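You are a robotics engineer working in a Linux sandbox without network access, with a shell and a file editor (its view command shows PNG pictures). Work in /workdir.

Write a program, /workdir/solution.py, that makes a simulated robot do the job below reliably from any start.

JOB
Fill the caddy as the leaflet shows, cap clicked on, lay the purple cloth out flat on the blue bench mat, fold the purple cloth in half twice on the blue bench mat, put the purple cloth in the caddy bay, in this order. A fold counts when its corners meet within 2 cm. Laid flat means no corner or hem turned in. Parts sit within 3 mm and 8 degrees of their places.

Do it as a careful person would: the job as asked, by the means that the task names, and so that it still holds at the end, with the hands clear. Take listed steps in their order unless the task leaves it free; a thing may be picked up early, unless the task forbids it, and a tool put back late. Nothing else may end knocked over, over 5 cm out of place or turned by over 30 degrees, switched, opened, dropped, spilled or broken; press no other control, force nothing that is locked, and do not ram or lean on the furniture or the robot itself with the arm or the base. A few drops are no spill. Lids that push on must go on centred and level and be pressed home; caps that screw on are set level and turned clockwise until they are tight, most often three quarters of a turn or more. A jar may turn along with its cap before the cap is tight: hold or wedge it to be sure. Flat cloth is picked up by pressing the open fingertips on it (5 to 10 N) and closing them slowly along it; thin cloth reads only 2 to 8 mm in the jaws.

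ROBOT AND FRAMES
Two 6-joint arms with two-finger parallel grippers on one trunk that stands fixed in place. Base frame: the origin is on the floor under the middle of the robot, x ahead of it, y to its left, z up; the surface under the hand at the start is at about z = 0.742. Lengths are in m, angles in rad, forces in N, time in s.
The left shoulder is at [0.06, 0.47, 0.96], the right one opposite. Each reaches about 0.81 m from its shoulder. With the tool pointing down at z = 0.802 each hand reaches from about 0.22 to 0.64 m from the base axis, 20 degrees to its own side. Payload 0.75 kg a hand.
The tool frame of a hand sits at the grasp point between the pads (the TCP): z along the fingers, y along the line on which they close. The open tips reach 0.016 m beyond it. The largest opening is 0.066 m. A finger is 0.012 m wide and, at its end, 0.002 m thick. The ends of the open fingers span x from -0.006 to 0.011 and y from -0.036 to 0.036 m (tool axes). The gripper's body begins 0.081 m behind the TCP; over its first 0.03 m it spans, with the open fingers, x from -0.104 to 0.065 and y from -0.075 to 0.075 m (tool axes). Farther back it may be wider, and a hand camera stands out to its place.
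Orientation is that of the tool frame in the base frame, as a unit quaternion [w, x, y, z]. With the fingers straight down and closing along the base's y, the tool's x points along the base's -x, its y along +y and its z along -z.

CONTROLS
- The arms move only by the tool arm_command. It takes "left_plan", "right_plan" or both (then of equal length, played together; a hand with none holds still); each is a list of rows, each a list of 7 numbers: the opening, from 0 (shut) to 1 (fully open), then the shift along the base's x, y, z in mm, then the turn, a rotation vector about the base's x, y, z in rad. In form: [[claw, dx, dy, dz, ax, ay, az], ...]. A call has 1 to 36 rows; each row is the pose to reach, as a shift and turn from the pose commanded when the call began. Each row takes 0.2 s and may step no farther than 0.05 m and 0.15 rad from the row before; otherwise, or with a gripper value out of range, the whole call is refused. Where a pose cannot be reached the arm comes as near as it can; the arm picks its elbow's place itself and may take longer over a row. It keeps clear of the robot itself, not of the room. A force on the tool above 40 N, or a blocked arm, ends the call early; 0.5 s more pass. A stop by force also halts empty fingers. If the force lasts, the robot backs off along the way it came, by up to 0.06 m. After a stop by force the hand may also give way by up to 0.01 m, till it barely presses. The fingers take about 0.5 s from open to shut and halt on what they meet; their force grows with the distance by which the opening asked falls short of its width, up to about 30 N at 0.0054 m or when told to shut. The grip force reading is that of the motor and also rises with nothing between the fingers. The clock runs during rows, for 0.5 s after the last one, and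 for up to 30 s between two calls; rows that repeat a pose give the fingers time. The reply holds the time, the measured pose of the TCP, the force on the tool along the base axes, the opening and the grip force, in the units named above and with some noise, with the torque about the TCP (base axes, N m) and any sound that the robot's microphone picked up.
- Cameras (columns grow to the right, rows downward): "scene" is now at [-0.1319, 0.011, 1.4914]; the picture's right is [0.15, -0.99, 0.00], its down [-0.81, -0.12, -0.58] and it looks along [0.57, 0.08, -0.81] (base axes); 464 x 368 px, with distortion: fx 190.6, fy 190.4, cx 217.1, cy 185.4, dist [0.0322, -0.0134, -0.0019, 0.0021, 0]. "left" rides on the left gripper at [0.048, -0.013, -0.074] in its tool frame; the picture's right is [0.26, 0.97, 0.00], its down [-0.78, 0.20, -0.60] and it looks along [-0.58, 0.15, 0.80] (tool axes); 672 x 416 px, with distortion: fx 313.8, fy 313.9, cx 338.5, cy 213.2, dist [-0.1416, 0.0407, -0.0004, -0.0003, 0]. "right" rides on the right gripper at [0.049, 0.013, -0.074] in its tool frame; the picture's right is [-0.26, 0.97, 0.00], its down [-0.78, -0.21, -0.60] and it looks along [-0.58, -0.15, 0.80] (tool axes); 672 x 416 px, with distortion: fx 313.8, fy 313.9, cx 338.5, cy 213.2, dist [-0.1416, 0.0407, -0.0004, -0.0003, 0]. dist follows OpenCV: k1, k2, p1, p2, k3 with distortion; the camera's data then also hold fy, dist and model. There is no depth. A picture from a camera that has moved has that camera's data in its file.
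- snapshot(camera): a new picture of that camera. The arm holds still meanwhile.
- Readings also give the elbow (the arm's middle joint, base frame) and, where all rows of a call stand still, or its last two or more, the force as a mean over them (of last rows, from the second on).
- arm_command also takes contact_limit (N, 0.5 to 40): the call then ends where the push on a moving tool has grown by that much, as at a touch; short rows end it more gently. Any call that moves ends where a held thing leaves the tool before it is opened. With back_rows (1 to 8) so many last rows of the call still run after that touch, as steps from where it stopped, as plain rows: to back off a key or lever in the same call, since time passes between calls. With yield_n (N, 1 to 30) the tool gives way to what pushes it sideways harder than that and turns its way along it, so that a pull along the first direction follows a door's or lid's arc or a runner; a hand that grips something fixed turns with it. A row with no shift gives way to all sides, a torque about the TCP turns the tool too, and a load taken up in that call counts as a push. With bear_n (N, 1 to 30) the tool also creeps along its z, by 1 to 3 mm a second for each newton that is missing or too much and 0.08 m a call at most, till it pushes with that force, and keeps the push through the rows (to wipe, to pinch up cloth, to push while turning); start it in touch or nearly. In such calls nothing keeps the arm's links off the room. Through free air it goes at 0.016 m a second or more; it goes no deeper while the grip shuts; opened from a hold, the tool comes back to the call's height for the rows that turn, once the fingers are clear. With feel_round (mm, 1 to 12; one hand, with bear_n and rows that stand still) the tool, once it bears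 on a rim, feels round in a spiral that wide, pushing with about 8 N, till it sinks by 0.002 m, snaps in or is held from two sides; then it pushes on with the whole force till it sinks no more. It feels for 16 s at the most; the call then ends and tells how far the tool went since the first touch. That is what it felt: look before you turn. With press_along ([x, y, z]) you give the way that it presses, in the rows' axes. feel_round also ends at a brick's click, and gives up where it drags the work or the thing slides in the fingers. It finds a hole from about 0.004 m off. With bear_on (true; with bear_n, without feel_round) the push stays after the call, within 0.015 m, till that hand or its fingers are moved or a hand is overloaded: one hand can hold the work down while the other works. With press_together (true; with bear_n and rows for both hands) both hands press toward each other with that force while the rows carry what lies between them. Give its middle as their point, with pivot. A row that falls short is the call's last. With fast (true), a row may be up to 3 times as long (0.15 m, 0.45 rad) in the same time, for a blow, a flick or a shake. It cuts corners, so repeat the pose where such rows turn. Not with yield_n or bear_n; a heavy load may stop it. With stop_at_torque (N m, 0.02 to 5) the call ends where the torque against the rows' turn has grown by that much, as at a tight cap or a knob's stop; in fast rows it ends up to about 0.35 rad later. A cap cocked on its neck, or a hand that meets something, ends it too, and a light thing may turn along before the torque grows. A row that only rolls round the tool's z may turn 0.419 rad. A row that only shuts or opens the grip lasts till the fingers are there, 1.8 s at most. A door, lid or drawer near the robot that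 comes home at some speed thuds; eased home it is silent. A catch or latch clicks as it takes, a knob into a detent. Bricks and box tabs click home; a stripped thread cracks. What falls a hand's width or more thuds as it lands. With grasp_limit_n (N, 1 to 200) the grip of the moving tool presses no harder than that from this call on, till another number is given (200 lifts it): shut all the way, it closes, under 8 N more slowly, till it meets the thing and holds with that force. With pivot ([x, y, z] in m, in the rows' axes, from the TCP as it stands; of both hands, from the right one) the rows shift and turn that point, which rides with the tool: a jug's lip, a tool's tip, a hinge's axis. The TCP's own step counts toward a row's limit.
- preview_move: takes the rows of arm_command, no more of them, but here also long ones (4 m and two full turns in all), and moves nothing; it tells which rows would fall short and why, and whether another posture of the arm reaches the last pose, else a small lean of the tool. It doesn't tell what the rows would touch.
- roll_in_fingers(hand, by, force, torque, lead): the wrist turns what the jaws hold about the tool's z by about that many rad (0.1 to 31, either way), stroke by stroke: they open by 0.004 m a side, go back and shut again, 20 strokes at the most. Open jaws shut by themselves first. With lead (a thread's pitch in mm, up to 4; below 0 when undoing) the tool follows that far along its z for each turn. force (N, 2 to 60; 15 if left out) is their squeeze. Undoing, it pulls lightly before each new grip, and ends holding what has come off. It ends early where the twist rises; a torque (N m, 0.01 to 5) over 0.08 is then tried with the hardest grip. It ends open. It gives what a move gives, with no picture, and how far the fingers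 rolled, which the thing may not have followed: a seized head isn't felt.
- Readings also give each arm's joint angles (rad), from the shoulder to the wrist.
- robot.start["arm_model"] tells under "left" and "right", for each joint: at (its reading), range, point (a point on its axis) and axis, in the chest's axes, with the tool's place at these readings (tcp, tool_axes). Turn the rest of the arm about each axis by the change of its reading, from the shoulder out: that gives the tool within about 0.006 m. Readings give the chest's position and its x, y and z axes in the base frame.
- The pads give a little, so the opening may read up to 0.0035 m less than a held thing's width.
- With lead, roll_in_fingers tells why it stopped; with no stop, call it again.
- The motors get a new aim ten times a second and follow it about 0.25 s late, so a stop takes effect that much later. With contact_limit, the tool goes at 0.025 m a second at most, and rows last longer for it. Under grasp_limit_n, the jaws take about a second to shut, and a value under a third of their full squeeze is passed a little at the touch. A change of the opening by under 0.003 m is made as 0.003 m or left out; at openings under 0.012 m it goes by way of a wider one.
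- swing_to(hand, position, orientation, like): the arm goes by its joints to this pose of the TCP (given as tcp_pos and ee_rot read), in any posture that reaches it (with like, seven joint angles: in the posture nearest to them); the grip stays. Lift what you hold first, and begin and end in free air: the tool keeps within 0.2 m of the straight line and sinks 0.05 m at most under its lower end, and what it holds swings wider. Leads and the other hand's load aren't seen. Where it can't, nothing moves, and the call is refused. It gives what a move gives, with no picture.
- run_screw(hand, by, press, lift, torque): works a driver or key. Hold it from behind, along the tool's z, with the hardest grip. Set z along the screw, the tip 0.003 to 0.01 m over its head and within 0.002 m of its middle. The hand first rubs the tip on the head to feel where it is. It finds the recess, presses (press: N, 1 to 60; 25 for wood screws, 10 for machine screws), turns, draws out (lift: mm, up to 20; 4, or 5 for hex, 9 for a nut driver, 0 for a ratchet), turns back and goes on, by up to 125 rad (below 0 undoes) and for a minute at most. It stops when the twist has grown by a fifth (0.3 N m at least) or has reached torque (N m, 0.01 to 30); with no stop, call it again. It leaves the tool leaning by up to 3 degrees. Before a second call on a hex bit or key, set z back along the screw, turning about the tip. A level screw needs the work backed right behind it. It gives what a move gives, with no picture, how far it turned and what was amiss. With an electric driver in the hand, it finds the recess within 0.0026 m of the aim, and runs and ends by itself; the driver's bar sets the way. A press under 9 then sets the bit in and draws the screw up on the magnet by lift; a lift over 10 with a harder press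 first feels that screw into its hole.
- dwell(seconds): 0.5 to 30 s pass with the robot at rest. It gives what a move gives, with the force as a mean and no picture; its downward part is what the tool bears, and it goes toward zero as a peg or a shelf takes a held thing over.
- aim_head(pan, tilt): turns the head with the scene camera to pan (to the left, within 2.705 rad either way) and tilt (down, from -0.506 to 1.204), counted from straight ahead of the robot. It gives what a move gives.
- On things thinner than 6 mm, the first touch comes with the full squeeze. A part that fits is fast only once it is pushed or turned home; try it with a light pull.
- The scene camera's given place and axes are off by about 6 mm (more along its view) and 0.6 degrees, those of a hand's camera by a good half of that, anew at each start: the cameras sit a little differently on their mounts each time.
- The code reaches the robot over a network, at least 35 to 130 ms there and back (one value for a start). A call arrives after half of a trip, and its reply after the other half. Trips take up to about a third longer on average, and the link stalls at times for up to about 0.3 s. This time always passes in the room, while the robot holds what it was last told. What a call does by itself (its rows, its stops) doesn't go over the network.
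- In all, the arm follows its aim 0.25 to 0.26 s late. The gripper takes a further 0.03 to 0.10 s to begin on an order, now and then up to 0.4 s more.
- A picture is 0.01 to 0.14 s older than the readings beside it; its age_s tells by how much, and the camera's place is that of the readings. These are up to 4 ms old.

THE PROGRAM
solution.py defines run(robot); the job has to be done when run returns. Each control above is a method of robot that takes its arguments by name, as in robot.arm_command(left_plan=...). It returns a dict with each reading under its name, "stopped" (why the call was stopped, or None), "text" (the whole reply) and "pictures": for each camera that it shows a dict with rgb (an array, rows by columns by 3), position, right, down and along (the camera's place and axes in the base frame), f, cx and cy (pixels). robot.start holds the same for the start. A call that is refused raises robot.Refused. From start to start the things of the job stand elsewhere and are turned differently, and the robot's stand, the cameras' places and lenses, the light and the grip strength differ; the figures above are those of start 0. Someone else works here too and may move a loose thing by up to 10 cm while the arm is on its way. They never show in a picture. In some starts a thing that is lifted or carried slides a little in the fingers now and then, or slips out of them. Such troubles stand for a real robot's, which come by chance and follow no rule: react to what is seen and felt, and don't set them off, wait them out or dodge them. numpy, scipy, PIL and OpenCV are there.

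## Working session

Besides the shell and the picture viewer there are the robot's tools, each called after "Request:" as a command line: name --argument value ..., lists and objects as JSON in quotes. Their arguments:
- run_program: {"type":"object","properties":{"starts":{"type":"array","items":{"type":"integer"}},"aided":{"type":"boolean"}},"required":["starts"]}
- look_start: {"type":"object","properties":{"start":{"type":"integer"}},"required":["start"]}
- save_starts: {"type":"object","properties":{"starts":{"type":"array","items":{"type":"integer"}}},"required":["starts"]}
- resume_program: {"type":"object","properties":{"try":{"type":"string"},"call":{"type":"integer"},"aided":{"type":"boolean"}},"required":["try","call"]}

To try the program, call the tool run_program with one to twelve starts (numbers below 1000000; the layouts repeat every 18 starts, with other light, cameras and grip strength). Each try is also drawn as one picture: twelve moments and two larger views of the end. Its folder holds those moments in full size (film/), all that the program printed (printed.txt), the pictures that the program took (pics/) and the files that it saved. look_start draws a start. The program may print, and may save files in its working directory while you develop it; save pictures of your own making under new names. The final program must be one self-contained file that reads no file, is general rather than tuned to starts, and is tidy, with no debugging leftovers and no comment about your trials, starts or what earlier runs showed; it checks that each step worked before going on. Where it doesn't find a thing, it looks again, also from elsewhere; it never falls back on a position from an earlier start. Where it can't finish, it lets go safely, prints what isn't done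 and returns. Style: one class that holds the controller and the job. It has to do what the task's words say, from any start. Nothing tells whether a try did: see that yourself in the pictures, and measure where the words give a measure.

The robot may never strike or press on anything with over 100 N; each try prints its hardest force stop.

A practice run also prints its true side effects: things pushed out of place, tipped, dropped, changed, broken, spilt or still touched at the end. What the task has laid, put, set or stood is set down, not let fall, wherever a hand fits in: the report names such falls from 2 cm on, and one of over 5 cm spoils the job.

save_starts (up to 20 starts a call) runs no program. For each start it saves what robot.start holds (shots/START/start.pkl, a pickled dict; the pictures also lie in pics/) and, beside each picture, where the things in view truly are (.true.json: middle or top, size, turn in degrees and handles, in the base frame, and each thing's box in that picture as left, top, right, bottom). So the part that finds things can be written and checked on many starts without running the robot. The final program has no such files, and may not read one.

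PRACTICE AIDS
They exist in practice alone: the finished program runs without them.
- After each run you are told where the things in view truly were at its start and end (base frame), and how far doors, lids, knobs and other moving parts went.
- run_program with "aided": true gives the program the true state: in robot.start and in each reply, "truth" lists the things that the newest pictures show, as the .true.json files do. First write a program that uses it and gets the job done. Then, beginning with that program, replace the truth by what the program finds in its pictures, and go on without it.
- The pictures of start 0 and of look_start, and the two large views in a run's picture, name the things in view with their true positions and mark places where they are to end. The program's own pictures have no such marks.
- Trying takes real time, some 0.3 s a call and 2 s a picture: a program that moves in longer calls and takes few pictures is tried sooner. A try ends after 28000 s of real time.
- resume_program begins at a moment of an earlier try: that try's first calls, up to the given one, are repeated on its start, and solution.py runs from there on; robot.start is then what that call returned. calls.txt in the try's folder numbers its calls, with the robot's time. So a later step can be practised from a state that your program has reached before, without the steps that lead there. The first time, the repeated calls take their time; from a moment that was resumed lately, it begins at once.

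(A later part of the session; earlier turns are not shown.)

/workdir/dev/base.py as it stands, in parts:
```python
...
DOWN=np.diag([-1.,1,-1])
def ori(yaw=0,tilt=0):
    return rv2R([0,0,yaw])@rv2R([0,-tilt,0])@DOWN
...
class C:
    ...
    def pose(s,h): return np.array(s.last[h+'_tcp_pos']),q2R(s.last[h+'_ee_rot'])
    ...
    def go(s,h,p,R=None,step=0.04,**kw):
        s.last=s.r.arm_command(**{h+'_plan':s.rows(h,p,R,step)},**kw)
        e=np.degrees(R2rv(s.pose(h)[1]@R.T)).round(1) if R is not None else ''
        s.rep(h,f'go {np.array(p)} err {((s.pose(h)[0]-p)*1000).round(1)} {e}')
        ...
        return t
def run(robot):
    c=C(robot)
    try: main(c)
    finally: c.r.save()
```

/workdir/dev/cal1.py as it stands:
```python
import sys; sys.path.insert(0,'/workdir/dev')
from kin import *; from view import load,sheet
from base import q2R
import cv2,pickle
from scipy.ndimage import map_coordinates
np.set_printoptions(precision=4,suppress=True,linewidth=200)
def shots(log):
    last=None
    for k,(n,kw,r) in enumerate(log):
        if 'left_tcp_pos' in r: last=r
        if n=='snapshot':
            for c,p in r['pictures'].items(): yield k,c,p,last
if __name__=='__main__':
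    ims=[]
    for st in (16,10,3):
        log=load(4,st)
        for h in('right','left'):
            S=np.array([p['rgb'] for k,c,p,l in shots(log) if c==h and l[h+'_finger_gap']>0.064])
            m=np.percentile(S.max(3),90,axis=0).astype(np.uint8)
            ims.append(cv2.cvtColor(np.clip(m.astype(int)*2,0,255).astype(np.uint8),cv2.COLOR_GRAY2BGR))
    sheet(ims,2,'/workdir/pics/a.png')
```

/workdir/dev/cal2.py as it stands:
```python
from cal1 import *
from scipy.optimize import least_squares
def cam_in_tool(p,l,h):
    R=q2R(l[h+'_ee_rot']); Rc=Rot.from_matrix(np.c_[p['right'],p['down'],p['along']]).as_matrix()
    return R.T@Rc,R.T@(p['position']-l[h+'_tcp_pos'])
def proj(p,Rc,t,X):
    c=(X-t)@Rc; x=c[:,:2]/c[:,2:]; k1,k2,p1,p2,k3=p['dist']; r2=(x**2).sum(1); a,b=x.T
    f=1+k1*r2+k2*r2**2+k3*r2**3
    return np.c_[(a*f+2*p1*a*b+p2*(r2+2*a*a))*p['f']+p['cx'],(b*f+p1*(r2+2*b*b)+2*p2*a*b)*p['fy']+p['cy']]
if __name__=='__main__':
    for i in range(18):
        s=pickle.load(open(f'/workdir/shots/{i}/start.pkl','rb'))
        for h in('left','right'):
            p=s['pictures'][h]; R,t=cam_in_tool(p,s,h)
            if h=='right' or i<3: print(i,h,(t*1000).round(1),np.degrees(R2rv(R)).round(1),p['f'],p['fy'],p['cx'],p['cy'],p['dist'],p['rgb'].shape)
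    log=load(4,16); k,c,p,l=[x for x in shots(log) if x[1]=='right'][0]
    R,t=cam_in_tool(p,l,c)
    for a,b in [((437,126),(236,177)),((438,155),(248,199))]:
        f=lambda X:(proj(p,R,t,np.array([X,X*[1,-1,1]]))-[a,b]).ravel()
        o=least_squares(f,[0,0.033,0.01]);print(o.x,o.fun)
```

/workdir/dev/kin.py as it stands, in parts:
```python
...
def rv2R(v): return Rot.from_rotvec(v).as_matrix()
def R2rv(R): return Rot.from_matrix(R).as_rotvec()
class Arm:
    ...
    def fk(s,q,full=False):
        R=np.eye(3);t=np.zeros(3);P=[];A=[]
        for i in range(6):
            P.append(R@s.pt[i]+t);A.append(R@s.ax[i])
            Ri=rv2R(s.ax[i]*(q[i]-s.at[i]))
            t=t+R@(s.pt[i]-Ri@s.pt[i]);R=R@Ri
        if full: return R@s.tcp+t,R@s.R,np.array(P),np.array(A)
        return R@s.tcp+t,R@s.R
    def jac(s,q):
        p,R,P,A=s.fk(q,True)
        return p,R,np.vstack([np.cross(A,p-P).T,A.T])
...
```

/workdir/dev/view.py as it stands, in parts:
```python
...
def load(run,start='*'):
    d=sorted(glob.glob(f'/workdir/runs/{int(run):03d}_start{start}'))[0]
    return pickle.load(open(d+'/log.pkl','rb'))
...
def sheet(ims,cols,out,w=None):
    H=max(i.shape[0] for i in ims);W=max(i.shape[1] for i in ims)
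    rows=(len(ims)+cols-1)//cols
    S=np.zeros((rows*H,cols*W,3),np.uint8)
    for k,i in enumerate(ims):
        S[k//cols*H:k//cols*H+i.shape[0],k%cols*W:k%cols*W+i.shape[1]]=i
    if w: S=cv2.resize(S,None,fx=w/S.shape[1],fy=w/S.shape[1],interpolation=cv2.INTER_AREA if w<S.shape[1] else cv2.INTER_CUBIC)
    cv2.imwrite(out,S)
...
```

```bash
cd /workdir; cat > dev/cal4.py <<'EOF'
from cal2 import *
m,off,NOM=pickle.load(open('/workdir/dev/finger.pkl','rb'))
def finger_mask(p,R,t,g,grow=6):
    A,B,Cc,D=m.reshape(4,3); M=np.zeros((416,672),np.uint8)
    pts=np.array([A,B,A+[0,.002,0],B+[0,.002,0],B+(Cc-B)*1.6,[0.016,0.006,-0.05],[0.019,0.021,-0.022],[0.022,0.04,-0.028],[0.022,0.05,-0.045],[-0.02,0.05,-0.045],[-0.02,0.04,-0.028]])
    for sgn in(1,-1):
        X=(pts+[0,g/2,0])*[1,sgn,1]
        u=np.linspace(0,1,8)[:,None,None,None]; X=(X[None,:,None]*u+X[None,None]*(1-u)).reshape(-1,3)
        c=(X-t)@R; X=X[(c[:,2]>0.005)&(np.hypot(c[:,0],c[:,1])<2.2*c[:,2])]
        cv2.fillConvexPoly(M,cv2.convexHull(proj(p,R,t,X).astype(np.int32)),1)
    return cv2.dilate(M,np.ones((2*grow+1,)*2,np.uint8))
def line(a,b,step=0.006,trim=0.012):
    a=np.array(a,float);b=np.array(b,float);L=np.linalg.norm(b-a);n=max(int(L/step),2)
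    u=np.linspace(trim/L,1-trim/L,n)[:,None]; return a+(b-a)*u,np.tile((b-a)/L,(n,1))
def world_edges(mat,cad,cam,foamz=0.771):
    E=[]
    cs=[np.array(v) for v in((1,1),(-1,1),(-1,-1),(1,-1))]
    for i in range(4):
        a,b=cs[i],cs[(i+1)%4]; out=(a+b)/2
        hs=np.array([0.135,0.1]); z=0.742 if (cam[:2]-cad[:2]-out*hs)@out>0 else 0.772
        E.append(line([*(cad[:2]+a*hs),z],[*(cad[:2]+b*hs),z]))
        hs=np.array([0.29,0.34])
        E.append(line([*(mat[:2]+b*hs),0.742],[*(mat[:2]+a*hs),0.742],0.015,0.02))
    return np.vstack([e[0] for e in E]),np.vstack([e[1] for e in E])
def search(im,P,Q,W):
    t=Q-P; t/=np.linalg.norm(t,axis=1)[:,None]; n=np.c_[t[:,1],-t[:,0]]
    s=np.arange(-W-1,W+1.01,0.5); G=P[:,None]+n[:,None]*s[:,None]
    v=map_coordinates(im,[G[...,1],G[...,0]],order=1,mode='nearest')
    g=v[:,2:]-v[:,:-2]; s2=s[1:-1]
    j=np.clip((g*np.exp(-0.5*(s2/W)**2)).argmax(1),1,len(s2)-2); i=np.arange(len(P)); a,b,c=g[i,j-1],g[i,j],g[i,j+1]
    sub=np.clip(0.5*(a-c)/np.minimum(a-2*b+c,-1e-6),-1,1)*0.5
    return P+n*(s2[j]+sub)[:,None],n,b
def fitpose(p,R,t,mask,mat,cad):
    im=cv2.GaussianBlur(p['rgb'][...,0].astype(np.float32),(0,0),0.7)
    X,T=world_edges(mat,cad,t)
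    def vis(R,t,X,mg=3):
        c=(X-t)@R; ok=(c[:,2]>0.02)&(np.hypot(c[:,0],c[:,1])<1.7*c[:,2]); P=proj(p,R,t,X)
        ok&=(P[:,0]>mg)&(P[:,0]<671-mg)&(P[:,1]>mg)&(P[:,1]<415-mg)
        ok[ok]=mask[P[ok,1].astype(int),P[ok,0].astype(int)]==0
        return ok
    rgb=cv2.GaussianBlur(p['rgb'].astype(np.float32),(0,0),1); blue=np.clip(((rgb[...,2]-rgb[...,0])/(rgb[...,2]+rgb[...,0]+20)-0.12)/0.12,0,1)
    b=cv2.GaussianBlur(1-blue,(0,0),2.5); gx=cv2.Sobel(b,-1,1,0)*(mask==0); gy=cv2.Sobel(b,-1,0,1)*(mask==0)
    gx=np.pad(gx,100);gy=np.pad(gy,100)
    best=(-1,None)
    c=(X-t)@R; ok=(c[:,2]>0.02)&(np.hypot(c[:,0],c[:,1])<1.5*c[:,2]); Xo,To=X[ok],T[ok]
    for rv in np.radians(np.array(np.meshgrid(*[np.arange(-7,7.1,1.)]*3)).reshape(3,-1).T):
        Rr=R@rv2R(rv); P=proj(p,Rr,t,Xo); d=proj(p,Rr,t,Xo+To*1e-3)-P; d/=np.linalg.norm(d,axis=1)[:,None]
        u=np.clip(P[:,0]+100,0,871).astype(int);v=np.clip(P[:,1]+100,0,615).astype(int)
        sc=(gx[v,u]*d[:,1]-gy[v,u]*d[:,0]).sum()
        if sc>best[0]: best=(sc,Rr)
    R=best[1]
    for W in(12,8,5,3,2):
        X,T=world_edges(mat,cad,t); ok=vis(R,t,X); X,T=X[ok],T[ok]
        M,n,s=search(im if W<6 else cv2.GaussianBlur(1-blue,(0,0),1)*100,proj(p,R,t,X),proj(p,R,t,X+T*1e-3),W); ok=s>6
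        f=lambda o:np.r_[((proj(p,R@rv2R(o[3:]),t+o[:3],X[ok])-M[ok])*n[ok]).sum(1),o[:3]/0.01*(1 if W>4 else .1)]
        o=least_squares(f,np.zeros(6),loss='cauchy',f_scale=max(W/6,0.4),x_scale=0.01); R=R@rv2R(o.x[3:]); t=t+o.x[:3]
    cov=np.linalg.inv(o.jac.T@o.jac)
    return R,t,np.median(np.abs(o.fun)),ok.sum(),np.sqrt(np.diag(cov)),M[ok]
if __name__=='__main__':
    out=[];ims=[]
    for st in(16,10,3):
        log=load(4,st); mat=np.array([t for t in log[0][2]['truth'] if t['name']=='blue bench mat'][0]['top']); cad=mat+[-0.12,-0.185,0]
        for k,h,p,l in shots(log):
            if h=='scene': continue
            o=off[(st,h)]; Rm=NOM[h][0]@rv2R(o[3:]); tm=NOM[h][1]+NOM[h][0]@o[:3]
            mask=finger_mask(p,Rm,tm,l[h+'_finger_gap'])
            Rc=Rot.from_matrix(np.c_[p['right'],p['down'],p['along']]).as_matrix(); Rt=Rc@NOM[h][0].T; pt=p['position']-Rt@NOM[h][1]
            R,t,e,n,sd,M=fitpose(p,Rt@Rm,pt+Rt@tm,mask,mat,cad)
            Rtt=R@Rm.T; ptt=t-Rtt@tm
            print(st,k,h,((ptt-pt)*1000).round(1),np.degrees(R2rv(Rtt@Rt.T)).round(2),'res %.2f'%e,n,(sd*1000).round(1))
            out.append(dict(st=st,k=k,h=h,R=R,t=t,Rt=Rt,pt=pt,Rtt=Rtt,ptt=ptt,e=e,n=n,sd=sd,q=l[h+'_joint angles'],F=l[h+'_contact_force'],Tq=l[h+'_torque']))
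            if k%14==5:
                im=p['rgb'][...,::-1].copy(); im[mask>0]//=2; im[mask>0,1]+=40
                for u in M: cv2.circle(im,(int(round(u[0])),int(round(u[1]))),1,(0,0,255),-1)
                ims.append(im)
    pickle.dump(out,open('/workdir/dev/poses.pkl','wb')); sheet(ims[:12],4,'/workdir/pics/a.png',1900)
EOF
time python3 dev/cal4.py > /tmp/o.txt; head -42 /tmp/o.txt; awk 'NR>42 && NR%4==0' /tmp/o.txt
```

```text
16 5 right [-1.7  2.  -0.8] [ 1.41 -0.83 -6.03] res 0.06 118 [1.8 1.1 0.3 5.  4.4 1.8]
16 7 right [-4.1  6.1 -1.2] [ 2.18  1.12 -5.72] res 0.10 202 [0.9 1.  1.4 3.  2.4 2.2]
16 9 right [ 1.8 -0.2  4. ] [ 4.09 -0.49 -6.26] res 0.14 210 [0.7 1.2 1.4 2.6 2.9 2.7]
16 11 right [-0.7  0.5  1.6] [ 3.92 -0.42 -7.02] res 0.13 117 [0.6 1.3 1.1 2.5 4.7 3.4]
16 13 right [-0.5  1.4 -0.2] [ 3.27 -0.93 -6.93] res 0.18 175 [0.6 1.1 1.  2.3 3.5 2.8]
16 15 right [-0.8  2.1 -0.3] [ 1.5  -0.66 -6.43] res 0.06 103 [3.1 1.  0.3 8.3 5.5 2.6]
16 17 right [-1.8  2.7 -1.6] [ 2.09 -0.99 -6.31] res 0.06 93 [1.1 1.  0.3 3.2 3.9 2.2]
16 19 right [ 0.5  1.3 -2.1] [ 2.4  -1.16 -6.15] res 0.10 121 [0.9 1.7 1.2 1.6 5.2 3. ]
16 21 right [-2.   2.6 -1.4] [ 1.8  -0.67 -5.79] res 0.06 170 [0.9 1.2 0.4 2.8 3.4 1.8]
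16 23 right [-2.3  4.1 -1. ] [ 2.17 -0.4  -6.12] res 0.07 197 [0.6 1.4 0.5 1.8 3.7 2.2]
16 25 right [-0.5  3.2  0.7] [ 1.93 -0.16 -6.84] res 0.09 133 [0.6 1.  0.4 2.2 3.  2. ]
16 27 right [-1.   3.1 -0. ] [ 2.93 -0.41 -6.65] res 0.05 105 [0.5 1.1 0.4 1.2 4.  2.6]
16 29 right [-2.8  3.8 -2.2] [ 2.56 -0.26 -5.68] res 0.11 182 [0.6 1.2 0.8 2.5 2.6 2.3]
16 31 right [1.1 0.5 0.2] [ 3.46 -0.98 -6.46] res 0.17 190 [0.8 1.2 1.2 2.5 3.3 2.6]
16 33 right [-2.1  2.2 -0.1] [ 2.13 -0.44 -6.53] res 0.08 106 [0.8 1.  0.4 2.4 3.3 1.8]
16 35 right [-0.9  3.9  1. ] [ 1.88  0.51 -6.24] res 0.05 149 [0.9 2.2 0.8 4.5 4.9 2.6]
16 37 right [-0.1  2.4 -0.3] [ 2.37 -0.47 -6.29] res 0.05 132 [0.6 1.  0.4 1.6 2.7 1.9]
16 39 right [-1.7  1.3  0.5] [ 3.12  0.09 -6.64] res 0.07 131 [0.9 1.  0.8 4.1 2.8 2.8]
16 41 right [-1.7  2.1  0.4] [ 2.82  0.24 -6.98] res 0.08 157 [0.3 0.6 0.4 1.7 1.7 1.9]
16 43 right [ 2.1 -3.4  1.6] [ 3.42 -0.79 -7.19] res 0.06 123 [0.8 1.  0.9 2.2 3.5 3.3]
16 45 right [-0.3 -0.2  2.1] [ 4.22 -0.18 -6.82] res 0.13 152 [0.4 0.8 0.8 1.7 2.3 2.7]
16 47 right [ 1.4 -0.3  1.1] [ 3.41 -0.47 -6.96] res 0.13 135 [0.8 1.  0.7 1.9 3.6 2.3]
16 49 right [-0.5  1.   1.7] [ 3.6   0.06 -7.03] res 0.07 143 [0.4 0.7 0.4 1.2 2.  2.1]
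16 51 right [-3.1  3.4  0.9] [ 3.64  0.5  -6.36] res 0.08 159 [0.5 1.4 0.5 2.  3.2 3.2]
16 53 right [-2.2  2.9 -1.5] [ 1.7  -1.07 -6.42] res 0.06 140 [0.6 0.8 0.3 2.  2.9 1.5]
16 55 right [-2.2  2.4 -0.8] [ 2.24 -0.31 -5.8 ] res 0.06 156 [0.9 1.2 0.8 3.6 2.9 1.9]
16 58 left [-1.6 -0.6 -0.3] [-1.12 -2.53 -2.96] res 0.16 111 [1.8 1.5 1.4 2.6 4.4 4.1]
16 60 left [-2.2 -0.7 -0.7] [-1.22 -2.66 -2.73] res 0.14 108 [1.5 1.2 1.1 2.4 3.8 4.4]
16 62 left [-2.9 -3.  -0.6] [-1.25 -2.05 -3.04] res 0.15 106 [1.5 1.5 1.4 2.4 5.  4.2]
16 64 left [-3.4 -3.2 -1.3] [-1.55 -2.18 -2.47] res 0.08 69 [1.1 1.8 0.9 2.3 3.5 3.6]
16 66 left [-3.8 -5.  -1.3] [-1.18 -2.49 -2.9 ] res 0.15 137 [0.7 1.4 0.8 2.1 2.9 2.4]
16 68 left [-4.2 -4.9 -2.1] [-1.53 -2.66 -2.27] res 0.19 162 [0.6 1.1 1.3 2.4 3.5 2.6]
16 70 left [-2.6 -2.2 -1.8] [-1.2  -2.57 -2.3 ] res 0.09 60 [1.5 2.3 0.5 2.7 4.2 4.9]
16 72 left [-6.4 -0.6 -2.9] [-1.56 -3.98 -2.43] res 0.05 44 [ 28.5  31.8  63.  118.1  29.5  40.2]
16 74 left [-3.4  0.  -9.4] [-1.54 -3.25 -2.12] res 0.16 159 [1.4 1.2 1.6 3.  3.  3.7]
16 76 left [-6.4 -4.2 -7.2] [-1.13 -3.1  -1.89] res 0.24 166 [1.6 1.4 1.6 3.1 3.2 3.2]
16 78 left [-10.  -24.2  -5.1] [ 0.83 -2.96 -0.67] res 0.37 144 [1.5 2.2 1.2 2.6 4.3 3.5]
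16 80 left [-4.2 -6.  -0.5] [-0.89 -2.5  -3.18] res 0.10 51 [1.1 3.9 0.9 2.1 5.4 8.2]
16 82 left [-4.2 -4.3 -0.7] [-1.1  -2.43 -3.17] res 0.18 145 [0.9 1.6 0.9 2.2 3.  3.4]
16 84 left [-2.7 -1.9 -3.9] [-1.54 -2.74 -2.96] res 0.21 159 [0.9 1.3 1.2 2.5 2.7 2.6]
10 5 right [-1.1 -0.1 -2.3] [-1.36 -1.84  0.27] res 0.05 111 [3.6 1.1 0.5 9.7 5.7 2.2]
10 7 right [-0.4  7.3 -2.4] [-0.37 -1.93 -0.02] res 0.15 204 [1.  1.  1.5 3.3 2.6 2.6]
10 11 right [-1.8 -0.8 -1.5] [-1.13 -1.61  0.26] res 0.10 111 [1.  1.3 1.4 4.2 4.  4.4]
10 19 right [ 0.2 -2.8 -1.7] [-1.06 -1.46  0.25] res 0.11 104 [0.9 2.1 1.4 2.7 6.5 3.7]
10 27 right [ 0.6  0.2 -0.7] [-0.99 -1.62  0.29] res 0.08 94 [0.6 1.1 0.6 2.1 3.1 3. ]
10 35 right [ 0.4  1.6 -3. ] [-1.44 -1.7  -0.12] res 0.08 160 [0.7 2.  0.7 4.  4.5 2.7]
10 43 right [-1.9 -3.9 -1.8] [-1.21 -0.86  0.2 ] res 0.13 129 [0.6 0.7 0.9 2.6 2.4 3.1]
10 51 right [-0.1  1.1  0.4] [-0.79 -1.78  0.22] res 0.07 152 [0.5 1.2 0.5 1.7 2.8 3. ]
10 60 left [ -1.9  -2.  -10.4] [-0.43 -4.75 -2.99] res 0.21 174 [1.1 1.3 1.7 2.7 2.5 3.3]
10 68 left [ -9.6 -18.3  -3.5] [ 2.62 -5.53 -1.25] res 0.18 130 [2.  1.5 1.4 2.5 4.1 3.6]
10 76 left [-3.8 -6.5 -0.9] [-0.57 -4.72 -2.87] res 0.15 137 [0.9 1.3 1.  2.4 2.4 3.5]
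10 84 left [-2.9 -2.3 -1.5] [ 0.47 -4.51 -2.62] res 0.12 131 [1.5 1.3 1.3 2.3 4.  3.5]
3 11 right [ 2.8 -2.6 -1.2] [-3.52 -3.07  5.84] res 0.04 91 [0.8 1.6 0.7 2.9 4.2 3.4]
3 19 right [-5.3 -7.4 -3.1] [-4.72 -0.59  6.18] res 0.11 146 [0.7 1.  1.1 3.2 3.3 3.1]
3 27 right [ 2.  -3.3 -5.4] [-2.99 -3.59  5.61] res 0.06 117 [0.8 1.5 1.1 4.  3.6 2.9]
3 35 right [ 8.8 -1.8 -2.1] [-3.47 -2.26  5.61] res 0.07 61 [13.5  2.4  0.7 12.6  6.4  5.5]
3 43 right [3.7 7.1 0.5] [-2.91 -3.41  6.63] res 0.12 132 [0.7 0.8 1.  3.  2.3 2.9]
3 51 right [ 0.2 -3.7 -1.2] [-3.73 -1.83  6.23] res 0.06 80 [0.9 0.8 0.4 1.6 2.9 1.8]
3 60 left [5.8 9.3 0.7] [-0.39  3.68 -0.51] res 0.27 111 [3.1 2.  1.5 3.9 6.8 4.8]
3 68 left [7.4 8.9 1.7] [0.51 3.53 0.08] res 0.20 108 [3.7 2.1 1.9 4.1 7.6 6.4]
3 76 left [-5.5 -0.7 -4.2] [0.57 1.52 0.49] res 0.21 154 [2.3 1.3 1.3 3.4 4.1 2.2]
3 84 left [ 8.2  4.  -0.3] [0.16 2.6  0.19] res 0.12 116 [2.5 1.5 2.1 3.4 5.2 5.8]
real	2m27.474s
user	2m25.786s
sys	0m1.704s
```

View /workdir/pics/a.png

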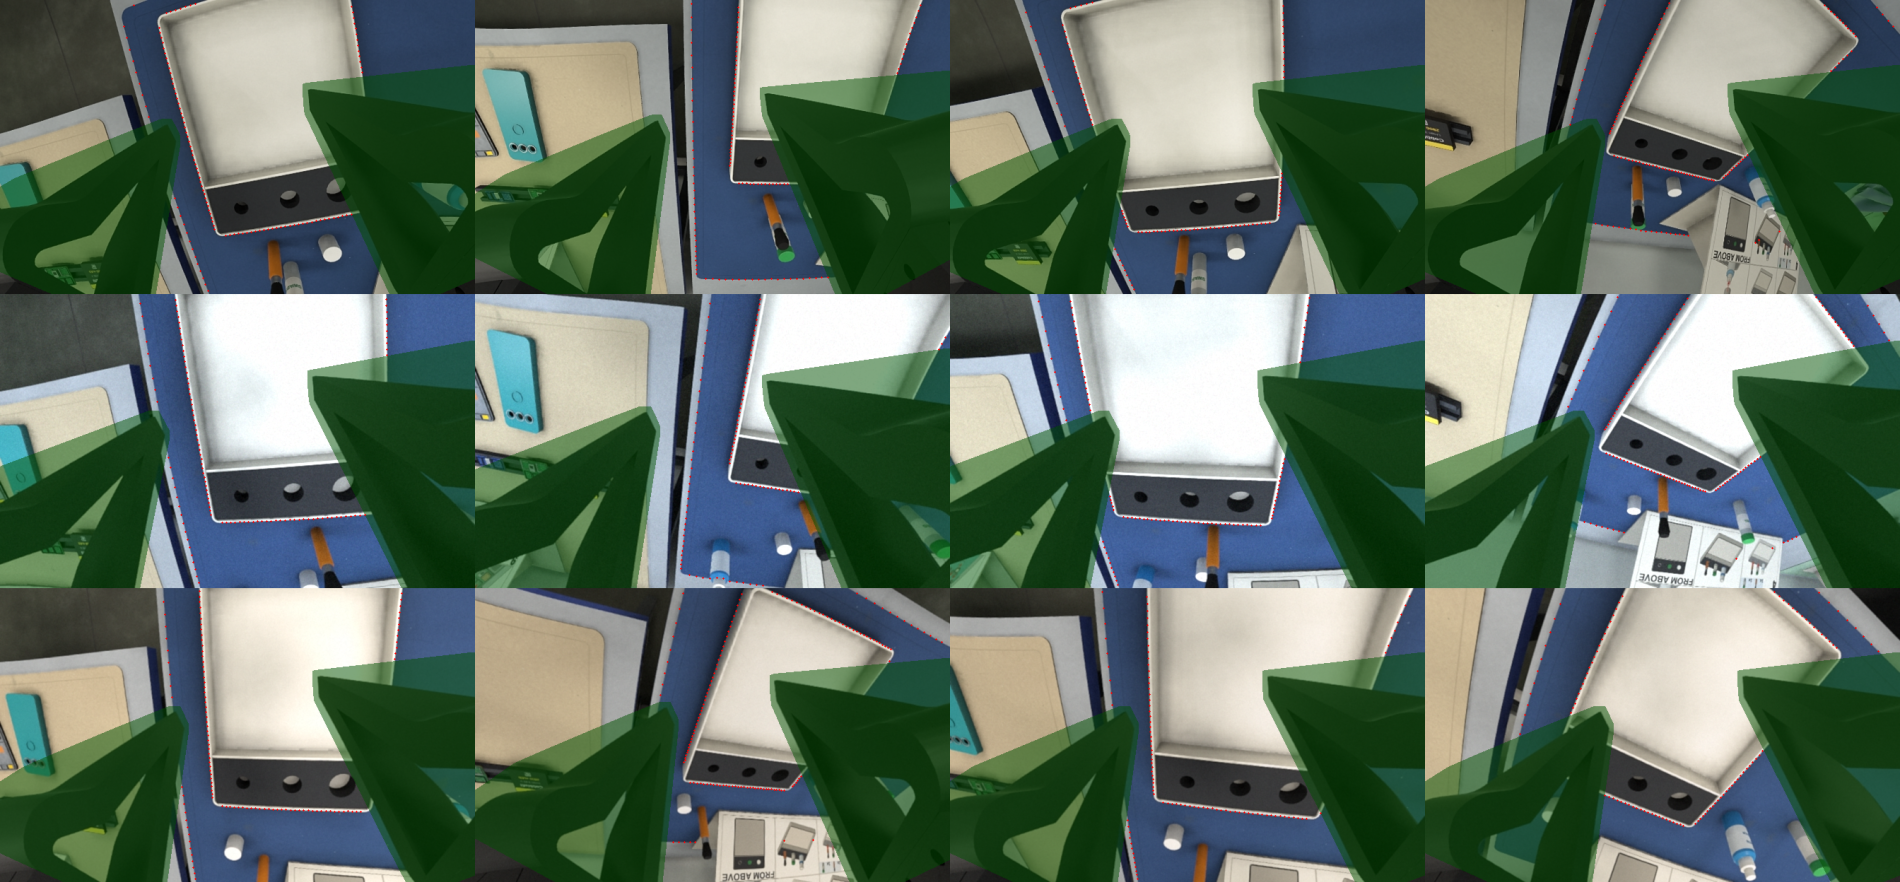

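```bash
cd /workdir; cat > dev/cal5.py <<'EOF'
from cal2 import *
P=pickle.load(open('/workdir/dev/poses.pkl','rb'))
for st in(16,10,3):
    log=load(4,st)
    for h in('right','left'):
        A=Arm(log[0][2],h); D=[d for d in P if d['st']==st and d['h']==h and d['sd'].max()<0.012 and d['e']<0.22]
        if h=='left': D=[d for d in D if np.linalg.norm(d['ptt']-d['pt'])<0.014]
        prev={}
        for d in D:
            q=np.array(d['q'])[A.J]; p,R,J=A.jac(q); _,_,Pt,Ax=A.fk(q,True)
            d['J']=J; d['y']=np.r_[d['ptt']-d['pt'],R2rv(d['Rtt']@d['Rt'].T)]
            d['tau']=J.T@np.r_[d['F'],d['Tq']]
            d['grav']=np.array([np.cross(Pt[5]-Pt[i],[0,0,-1])@Ax[i] for i in range(6)]); d['grav'][3:]=[np.cross(p-Pt[i],[0,0,-1])@Ax[i] for i in range(3,6)]
        def design(d,kind):
            cols=[]
            if 'j' in kind: cols.append(d['J'])
            if 't' in kind: cols.append(np.vstack([np.zeros((3,3)),d['Rt']]))
            if 'p' in kind: cols.append(np.vstack([d['Rt'],np.zeros((3,3))]))
            if 'g' in kind: cols.append((d['J']*d['grav'])[:,[1,2,3,4]])
            if 'f' in kind: cols.append(d['J']*np.tanh(d['tau']/np.array([.5,.5,.3,.05,.05,.05])))
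            return np.hstack(cols)
        for kind in('j','tp','jt','jtp','jtg','jtgf'):
            W=np.array([1,1,1,.25,.25,.25])
            X=np.vstack([design(d,kind)*W[:,None] for d in D]); y=np.concatenate([d['y']*W for d in D])
            x=np.linalg.solve(X.T@X+np.eye(X.shape[1])*(0.001/0.05)**2,X.T@y); r=((y-X@x).reshape(-1,6)/W)
            print(st,h,len(D),kind,(r[:,:3].std(0)*1000).round(1),np.degrees(r[:,3:].std(0)).round(2),np.degrees(x).round(1))
EOF
python3 dev/cal5.py
```

```text
16 right 26 j [0.8 1.7 1.1] [0.28 0.1  0.07] [-1.1 -0.9  1.1  2.9 -1.8  4.4]
16 right 26 tp [2.  1.6 1.5] [0.52 1.71 0.75] [-2.3 -1.   6.3  0.   0.1 -0. ]
16 right 26 jt [0.8 1.8 1. ] [0.12 0.07 0.07] [-1.1 -0.6  0.9  2.9 -1.4  2.1 -0.1 -0.5  2.3]
16 right 26 jtp [0.7 1.  0.9] [0.12 0.07 0.08] [-1.1 -0.1  0.6  2.9 -1.6  2.1 -0.1 -0.5  2.3  0.1 -0.  -0.1]
16 right 26 jtg [0.8 1.7 0.5] [0.14 0.12 0.09] [-1.1 -1.2  1.5  2.9 -1.3  2.1 -0.2 -0.5  2.4  1.6 -2.2  4.3  0.7]
16 right 26 jtgf [0.7 1.6 0.5] [0.14 0.12 0.09] [-1.1 -1.2  1.5  2.9 -1.3  2.1 -0.2 -0.5  2.4  1.5 -2.3  3.8  0.6 -0.1 -0.   0.  -0.1 -0.   0.1]
16 left 11 j [1.1 3.  1.5] [0.39 0.16 0.27] [ 0.9 -1.4  2.9 -1.2 -3.7 -1.9]
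16 left 11 tp [1.3 1.4 2.6] [0.54 0.37 0.27] [-0.5 -2.5  2.9  0.1 -0.2  0.1]
16 left 11 jt [0.7 2.4 1.9] [0.23 0.19 0.19] [ 0.7 -0.8  1.7 -0.8 -2.2 -1.  -0.2 -1.3  1.1]
16 left 11 jtp [0.7 1.2 1.9] [0.24 0.08 0.16] [ 0.3 -0.7  0.6 -0.9 -1.7 -1.1 -0.1 -0.7  1.3  0.3 -0.2  0.3]
16 left 11 jtg [0.7 2.1 1.6] [0.25 0.19 0.19] [ 0.7  0.1  1.7 -0.8 -2.  -1.  -0.2 -1.3  1.1 -1.6 -0.2  2.3 -7.4]
16 left 11 jtgf [0.7 2.  1.5] [0.25 0.2  0.19] [ 0.7  0.3  2.  -0.7 -2.1 -1.  -0.3 -1.3  1.1 -1.9 -1.   2.2 -6.5 -0.  -0.1  0.2  0.  -0.1 -0. ]
10 right 26 j [0.6 2.  1. ] [0.2  0.12 0.05] [ 0.8 -0.6  1.  -1.4 -1.7  1.1]
10 right 26 tp [1.2 2.2 1. ] [0.75 0.67 0.32] [ 1.1 -1.1 -0.1  0.1  0.   0.1]
10 right 26 jt [0.6 2.  1. ] [0.14 0.1  0.06] [ 0.7 -0.5  0.9 -1.3 -1.5  0.5  0.1 -0.2  0.5]
10 right 26 jtp [0.6 1.1 0.8] [0.13 0.09 0.07] [ 0.6 -0.1  0.5 -1.4 -1.6  0.4  0.1 -0.3  0.4  0.2  0.1 -0.1]
10 right 26 jtg [0.6 1.9 0.6] [0.14 0.09 0.05] [ 0.8 -1.1  1.2 -1.3 -1.4  0.6  0.1 -0.3  0.4  1.7 -1.3  5.8  0.9]
10 right 26 jtgf [0.6 1.9 0.6] [0.14 0.09 0.05] [ 0.8 -1.1  1.2 -1.4 -1.4  0.6  0.1 -0.3  0.5  1.6 -1.4  5.8  0.8  0.   0.   0.  -0.  -0.   0. ]
10 left 6 j [1.3 3.  2.4] [0.35 0.17 0.22] [ 1.9 -1.4  3.3 -3.9 -4.2 -0.6]
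10 left 6 tp [1.7 1.1 3.2] [1.66 0.14 0.97] [-3.1 -2.4  3.2 -0.  -0.3  0.2]
10 left 6 jt [1.  2.5 2.7] [0.37 0.2  0.18] [ 1.8 -0.9  2.3 -3.8 -3.  -0.3 -0.1 -0.9  0.4]
10 left 6 jtp [0.6 1.7 2.4] [0.36 0.1  0.17] [ 1.5 -1.3  1.4 -3.8 -2.3 -0.4 -0.  -0.3  0.6  0.2 -0.2  0.5]
10 left 6 jtg [1.  2.2 2.3] [0.41 0.22 0.18] [ 1.8  0.3  2.4 -3.8 -2.6 -0.3 -0.1 -1.1  0.3 -1.8 -1.1  3.6 -2.9]
10 left 6 jtgf [0.8 2.  1.7] [0.25 0.22 0.16] [ 1.7 -0.4  2.4 -3.5 -3.2 -0.5 -0.4 -1.   0.2 -1.6 -0.3  1.2 -0.5  0.   0.6 -0.4  0.2  0.7 -0.2]
3 right 25 j [1.3 1.7 1.3] [0.25 0.19 0.25] [ 2.4 -0.6  0.7 -4.7 -1.7 -1.6]
3 right 25 tp [2.2 3.2 2.2] [1.5  2.27 0.82] [ 3.5 -1.9 -5.3 -0.1 -0.1  0. ]
3 right 25 jt [1.3 1.7 1.3] [0.22 0.18 0.24] [ 2.4 -0.4  0.6 -4.6 -1.5 -0.9  0.  -0.3 -0.7]
3 right 25 jtp [1.1 1.1 1.2] [0.22 0.17 0.26] [ 2.2 -0.1  0.5 -4.7 -1.8 -0.8  0.  -0.3 -1.   0.1  0.1 -0.1]
3 right 25 jtg [1.2 1.7 1.1] [0.23 0.18 0.23] [ 2.4 -1.3  1.  -4.6 -1.5 -1.   0.  -0.2 -0.6  2.8 -1.4  3.4  0.6]
3 right 25 jtgf [1.3 1.7 1. ] [0.22 0.16 0.15] [ 2.4 -1.1  1.  -4.6 -1.5 -1.   0.  -0.3 -0.6  2.  -1.4  2.7  0.2 -0.   0.1  0.  -0.  -0.1  0.3]
3 left 11 j [4.  6.5 3.6] [0.91 0.64 0.41] [-1.1 -0.3  0.9  2.   0.5 -1.2]
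3 left 11 tp [4.3 6.7 3.6] [1.25 0.56 0.47] [ 1.6  1.1 -0.3  0.3  0.2  0.1]
3 left 11 jt [4.  6.5 3.7] [0.9  0.63 0.42] [-1.1 -0.1  0.5  2.   1.  -0.6  0.  -0.3  0.6]
3 left 11 jtp [4.1 6.2 4. ] [0.89 0.64 0.41] [-1.4  0.8 -0.3  2.   1.1 -0.8  0.1 -0.5  0.7  0.1 -0.2 -0.2]
3 left 11 jtg [3.9 6.5 3.6] [0.89 0.63 0.43] [-1.1  1.2  1.1  2.1  1.2 -0.6 -0.1 -0.5  0.6 -2.3 -2.3  3.7 -1.2]
3 left 11 jtgf [3.6 6.5 2.9] [0.89 0.64 0.46] [-1.2  1.6  1.4  2.2  1.3 -0.6 -0.1 -0.4  0.6 -3.2 -2.9  4.3 -2.2 -0.3  0.3 -0.3  0.2  0.1  0.1]
```

```bash
cd /workdir; cat > dev/cal6.py <<'EOF'
from cal4 import *
P=pickle.load(open('/workdir/dev/poses.pkl','rb'))
log=load(4,16); mat=np.array([0.555,-0.1,0.742]); cad=mat+[-0.12,-0.185,0]
ims=[]
for k in(17,21,25,53):
    d=[d for d in P if d['st']==16 and d['k']==k][0]; p=log[k][2]['pictures']['right']
    xs=np.arange(0.150,0.045,-0.00025); ys=np.arange(0.115,-0.115,-0.00025)
    G=np.stack(np.broadcast_arrays(xs[:,None]+cad[0],ys[None]+cad[1],0.772),-1)
    U=proj(p,d['R'],d['t'],G.reshape(-1,3)).reshape(*G.shape[:2],2).astype(np.float32)
    im=cv2.remap(p['rgb'][...,::-1].copy(),U[...,0],U[...,1],cv2.INTER_CUBIC); im=(255*(im/255.)**0.6).astype(np.uint8)
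    for x in np.arange(0.05,0.15,0.01):
        for y in np.arange(-0.11,0.111,0.01): cv2.circle(im,(int(round((0.115-y)/0.00025)),int(round((0.15-x)/0.00025))),2 if abs(y)<1e-6 or abs(x-0.1)<1e-6 else 1,(0,0,255),-1)
    print(d['t']-cad); ims.append(im)
sheet(ims,2,'/workdir/pics/a.png')
EOF
python3 dev/cal6.py
```

```text
[-0.0635 -0.0183  0.2477]
[-0.0755  0.0352  0.3184]
[-0.1096 -0.0253  0.263 ]
[-0.0797 -0.0211  0.2499]
```

View /workdir/pics/a.png

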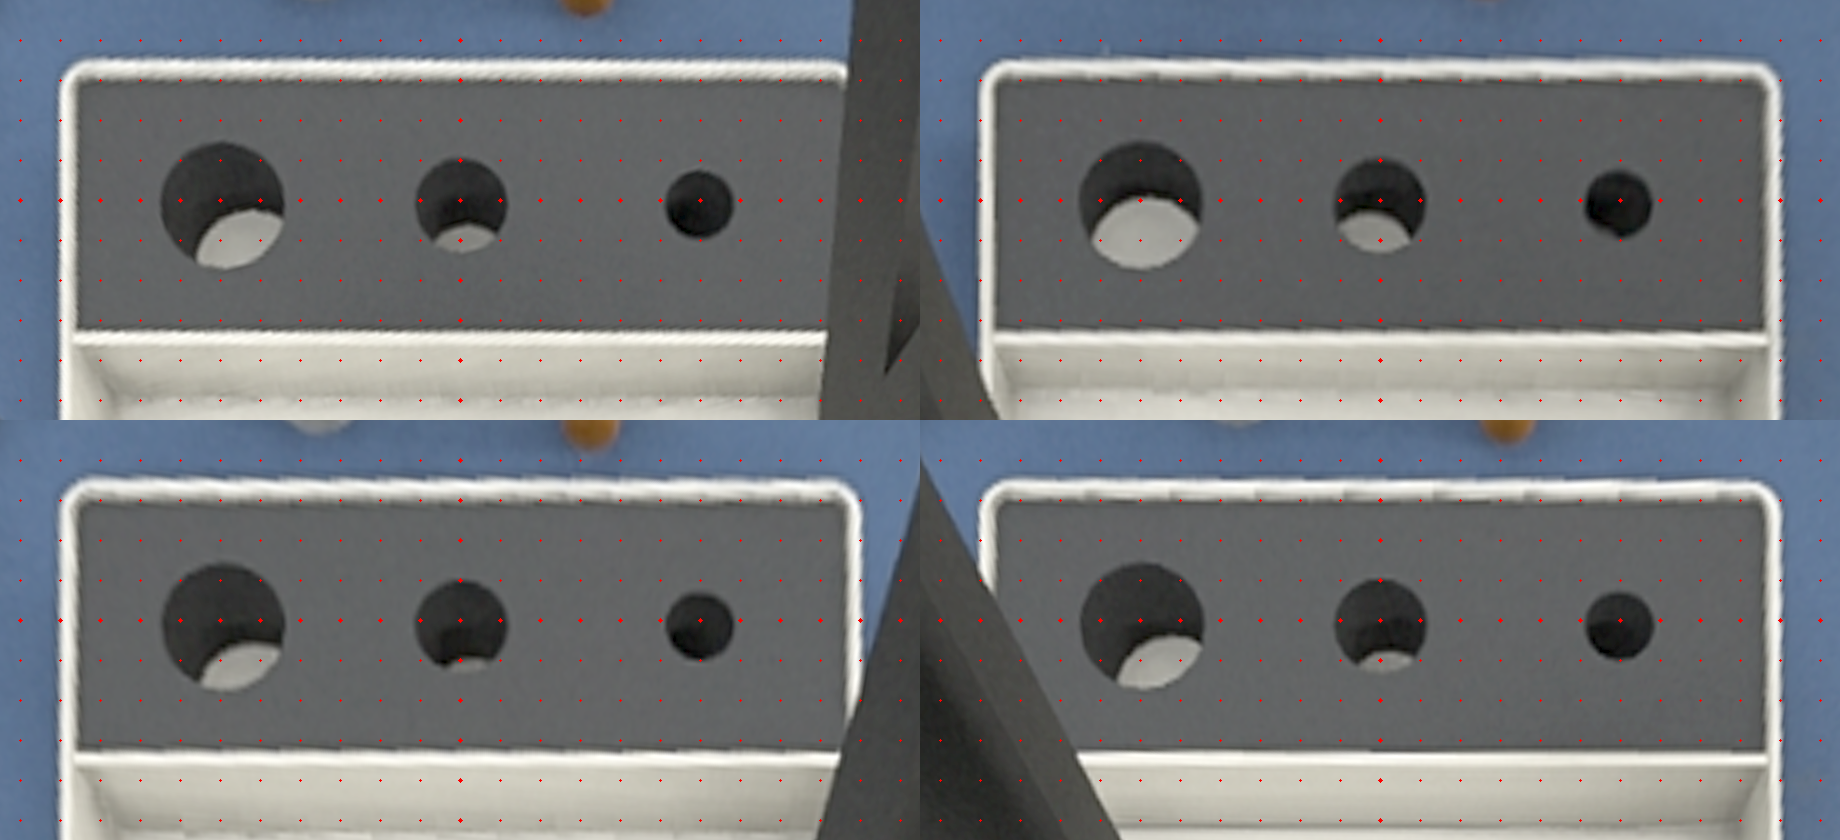

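```bash
cd /workdir; python3 - <<'EOF'
s=open('dev/base.py').read()
s=s.replace("def run(robot):\n    c=C(robot)","_f=open('log.txt','w'); _print=print\ndef print(*a,**k): _print(*a,**k,file=_f,flush=True)\ndef run(robot):\n    c=C(robot)")
open('dev/base.py','w').write(s)
EOF
cat > dev/e3.py <<'EOF'
def main(c):
    h='right'
    c.go('left',[0.3,0.45,1.05],DOWN)
    c.go(h,[0.45,-0.3,0.9],ori(0.3,0.5))
    p0=c.pose(h)[0]; tot=np.zeros(3)
    def step(d,n=1,**kw):
        nonlocal tot
        tot=tot+d
        c.last=c.r.arm_command(right_plan=[[1.,*map(float,d),0.,0.,0.]]*n,**kw)
        print(d,n,'cmd',tot,'got',((c.pose(h)[0]-p0)*1000).round(1),c.last[h+'_contact_force'],c.last['clock'],c.last['stopped'])
    step([0,0,0],3); step([0,0,0],10)
    for ax in range(3):
        e=np.eye(3)[ax]
        for d in [1]*5+[-1]*8+[3,3,-3]: step(e*d)
    for d in ([0,0,20],[0,0,-20],[20,0,0],[-20,0,0],[0,20,0],[0,-20,0],[0,0,20],[0,0,-20]): step(np.array(d)); step([0,0,0],3)
    for hand,sg in(('right',-1),('left',1)):
        c.go(hand,[0.33,sg*0.15,0.85],DOWN)
        for yaw,tilt in((0,0),(0,-0.4),(0,0.4),(-sg*1.57,0),(-sg*1.57,0.5),(-sg*0.8,0.5)):
            R=ori(yaw,tilt); p,R0=c.pose(hand); rv=R2rv(R@R0.T)
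            rows=[[1.,*((np.array([x,sg*0.1,0.76])-p)*1000),*rv] for x in np.arange(0.33,0.12,-0.02)]
            r=c.r.preview_move(**{hand+'_plan':[[float(v) for v in r] for r in rows]}); print(hand,yaw,tilt,r['text'])
        c.go(hand,[0.3,sg*0.45,1.05],DOWN)
    print({k:v for k,v in r.items()})
EOF
cat dev/base.py dev/kin.py dev/e3.py > solution.py
```

```text
(no output)
```

Request:
run_program --starts '[12]'

```text
start 12: the program ran to its end; ended at 71 s after 84 calls; force stops 0; side effects: none; picture: runs/005_start12/film.png
truly, at the start (base frame, m): screen cleaner bottle middle [0.5, -0.089, 0.791], turned 172.0 degrees; swab tube middle [0.445, -0.139, 0.784], turned -153.0 degrees; dust brush middle [0.618, -0.312, 0.793], turned -84.0 degrees; spray cap middle [0.559, -0.374, 0.756], turned 31.0 degrees; purple cloth middle [0.424, 0.384, 0.756], its own corners [[0.418, 0.46, 0.741], [0.382, 0.39, 0.741], [0.396, 0.269, 0.759], [0.527, 0.431, 0.741]], 27% lying open; blue bench mat top [0.455, -0.1, 0.742], turned -90.0 degrees; caddy bay top [0.301, -0.285, 0.746], turned -90.0 degrees; cleaning caddy middle [0.335, -0.285, 0.757], turned -90.0 degrees
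truly, at the end (base frame, m): screen cleaner bottle middle [0.5, -0.089, 0.791], turned 172.0 degrees; swab tube middle [0.445, -0.139, 0.784], turned -153.0 degrees; dust brush middle [0.618, -0.312, 0.793], turned -84.0 degrees; spray cap middle [0.559, -0.374, 0.756], turned 31.0 degrees; purple cloth middle [0.424, 0.384, 0.756], its own corners [[0.418, 0.46, 0.741], [0.382, 0.39, 0.741], [0.396, 0.269, 0.759], [0.527, 0.431, 0.741]], 27% lying open; blue bench mat top [0.455, -0.1, 0.742], turned -90.0 degrees; caddy bay top [0.301, -0.285, 0.746], turned -90.0 degrees; cleaning caddy middle [0.335, -0.285, 0.757], turned -90.0 degrees; red scrap tray middle [0.38, 0.62, 0.754], turned -90.0 degrees; back cover middle [0.385, -0.705, 0.748], turned -95.0 degrees; slim battery middle [0.53, -0.615, 0.756], turned -90.0 degrees
```

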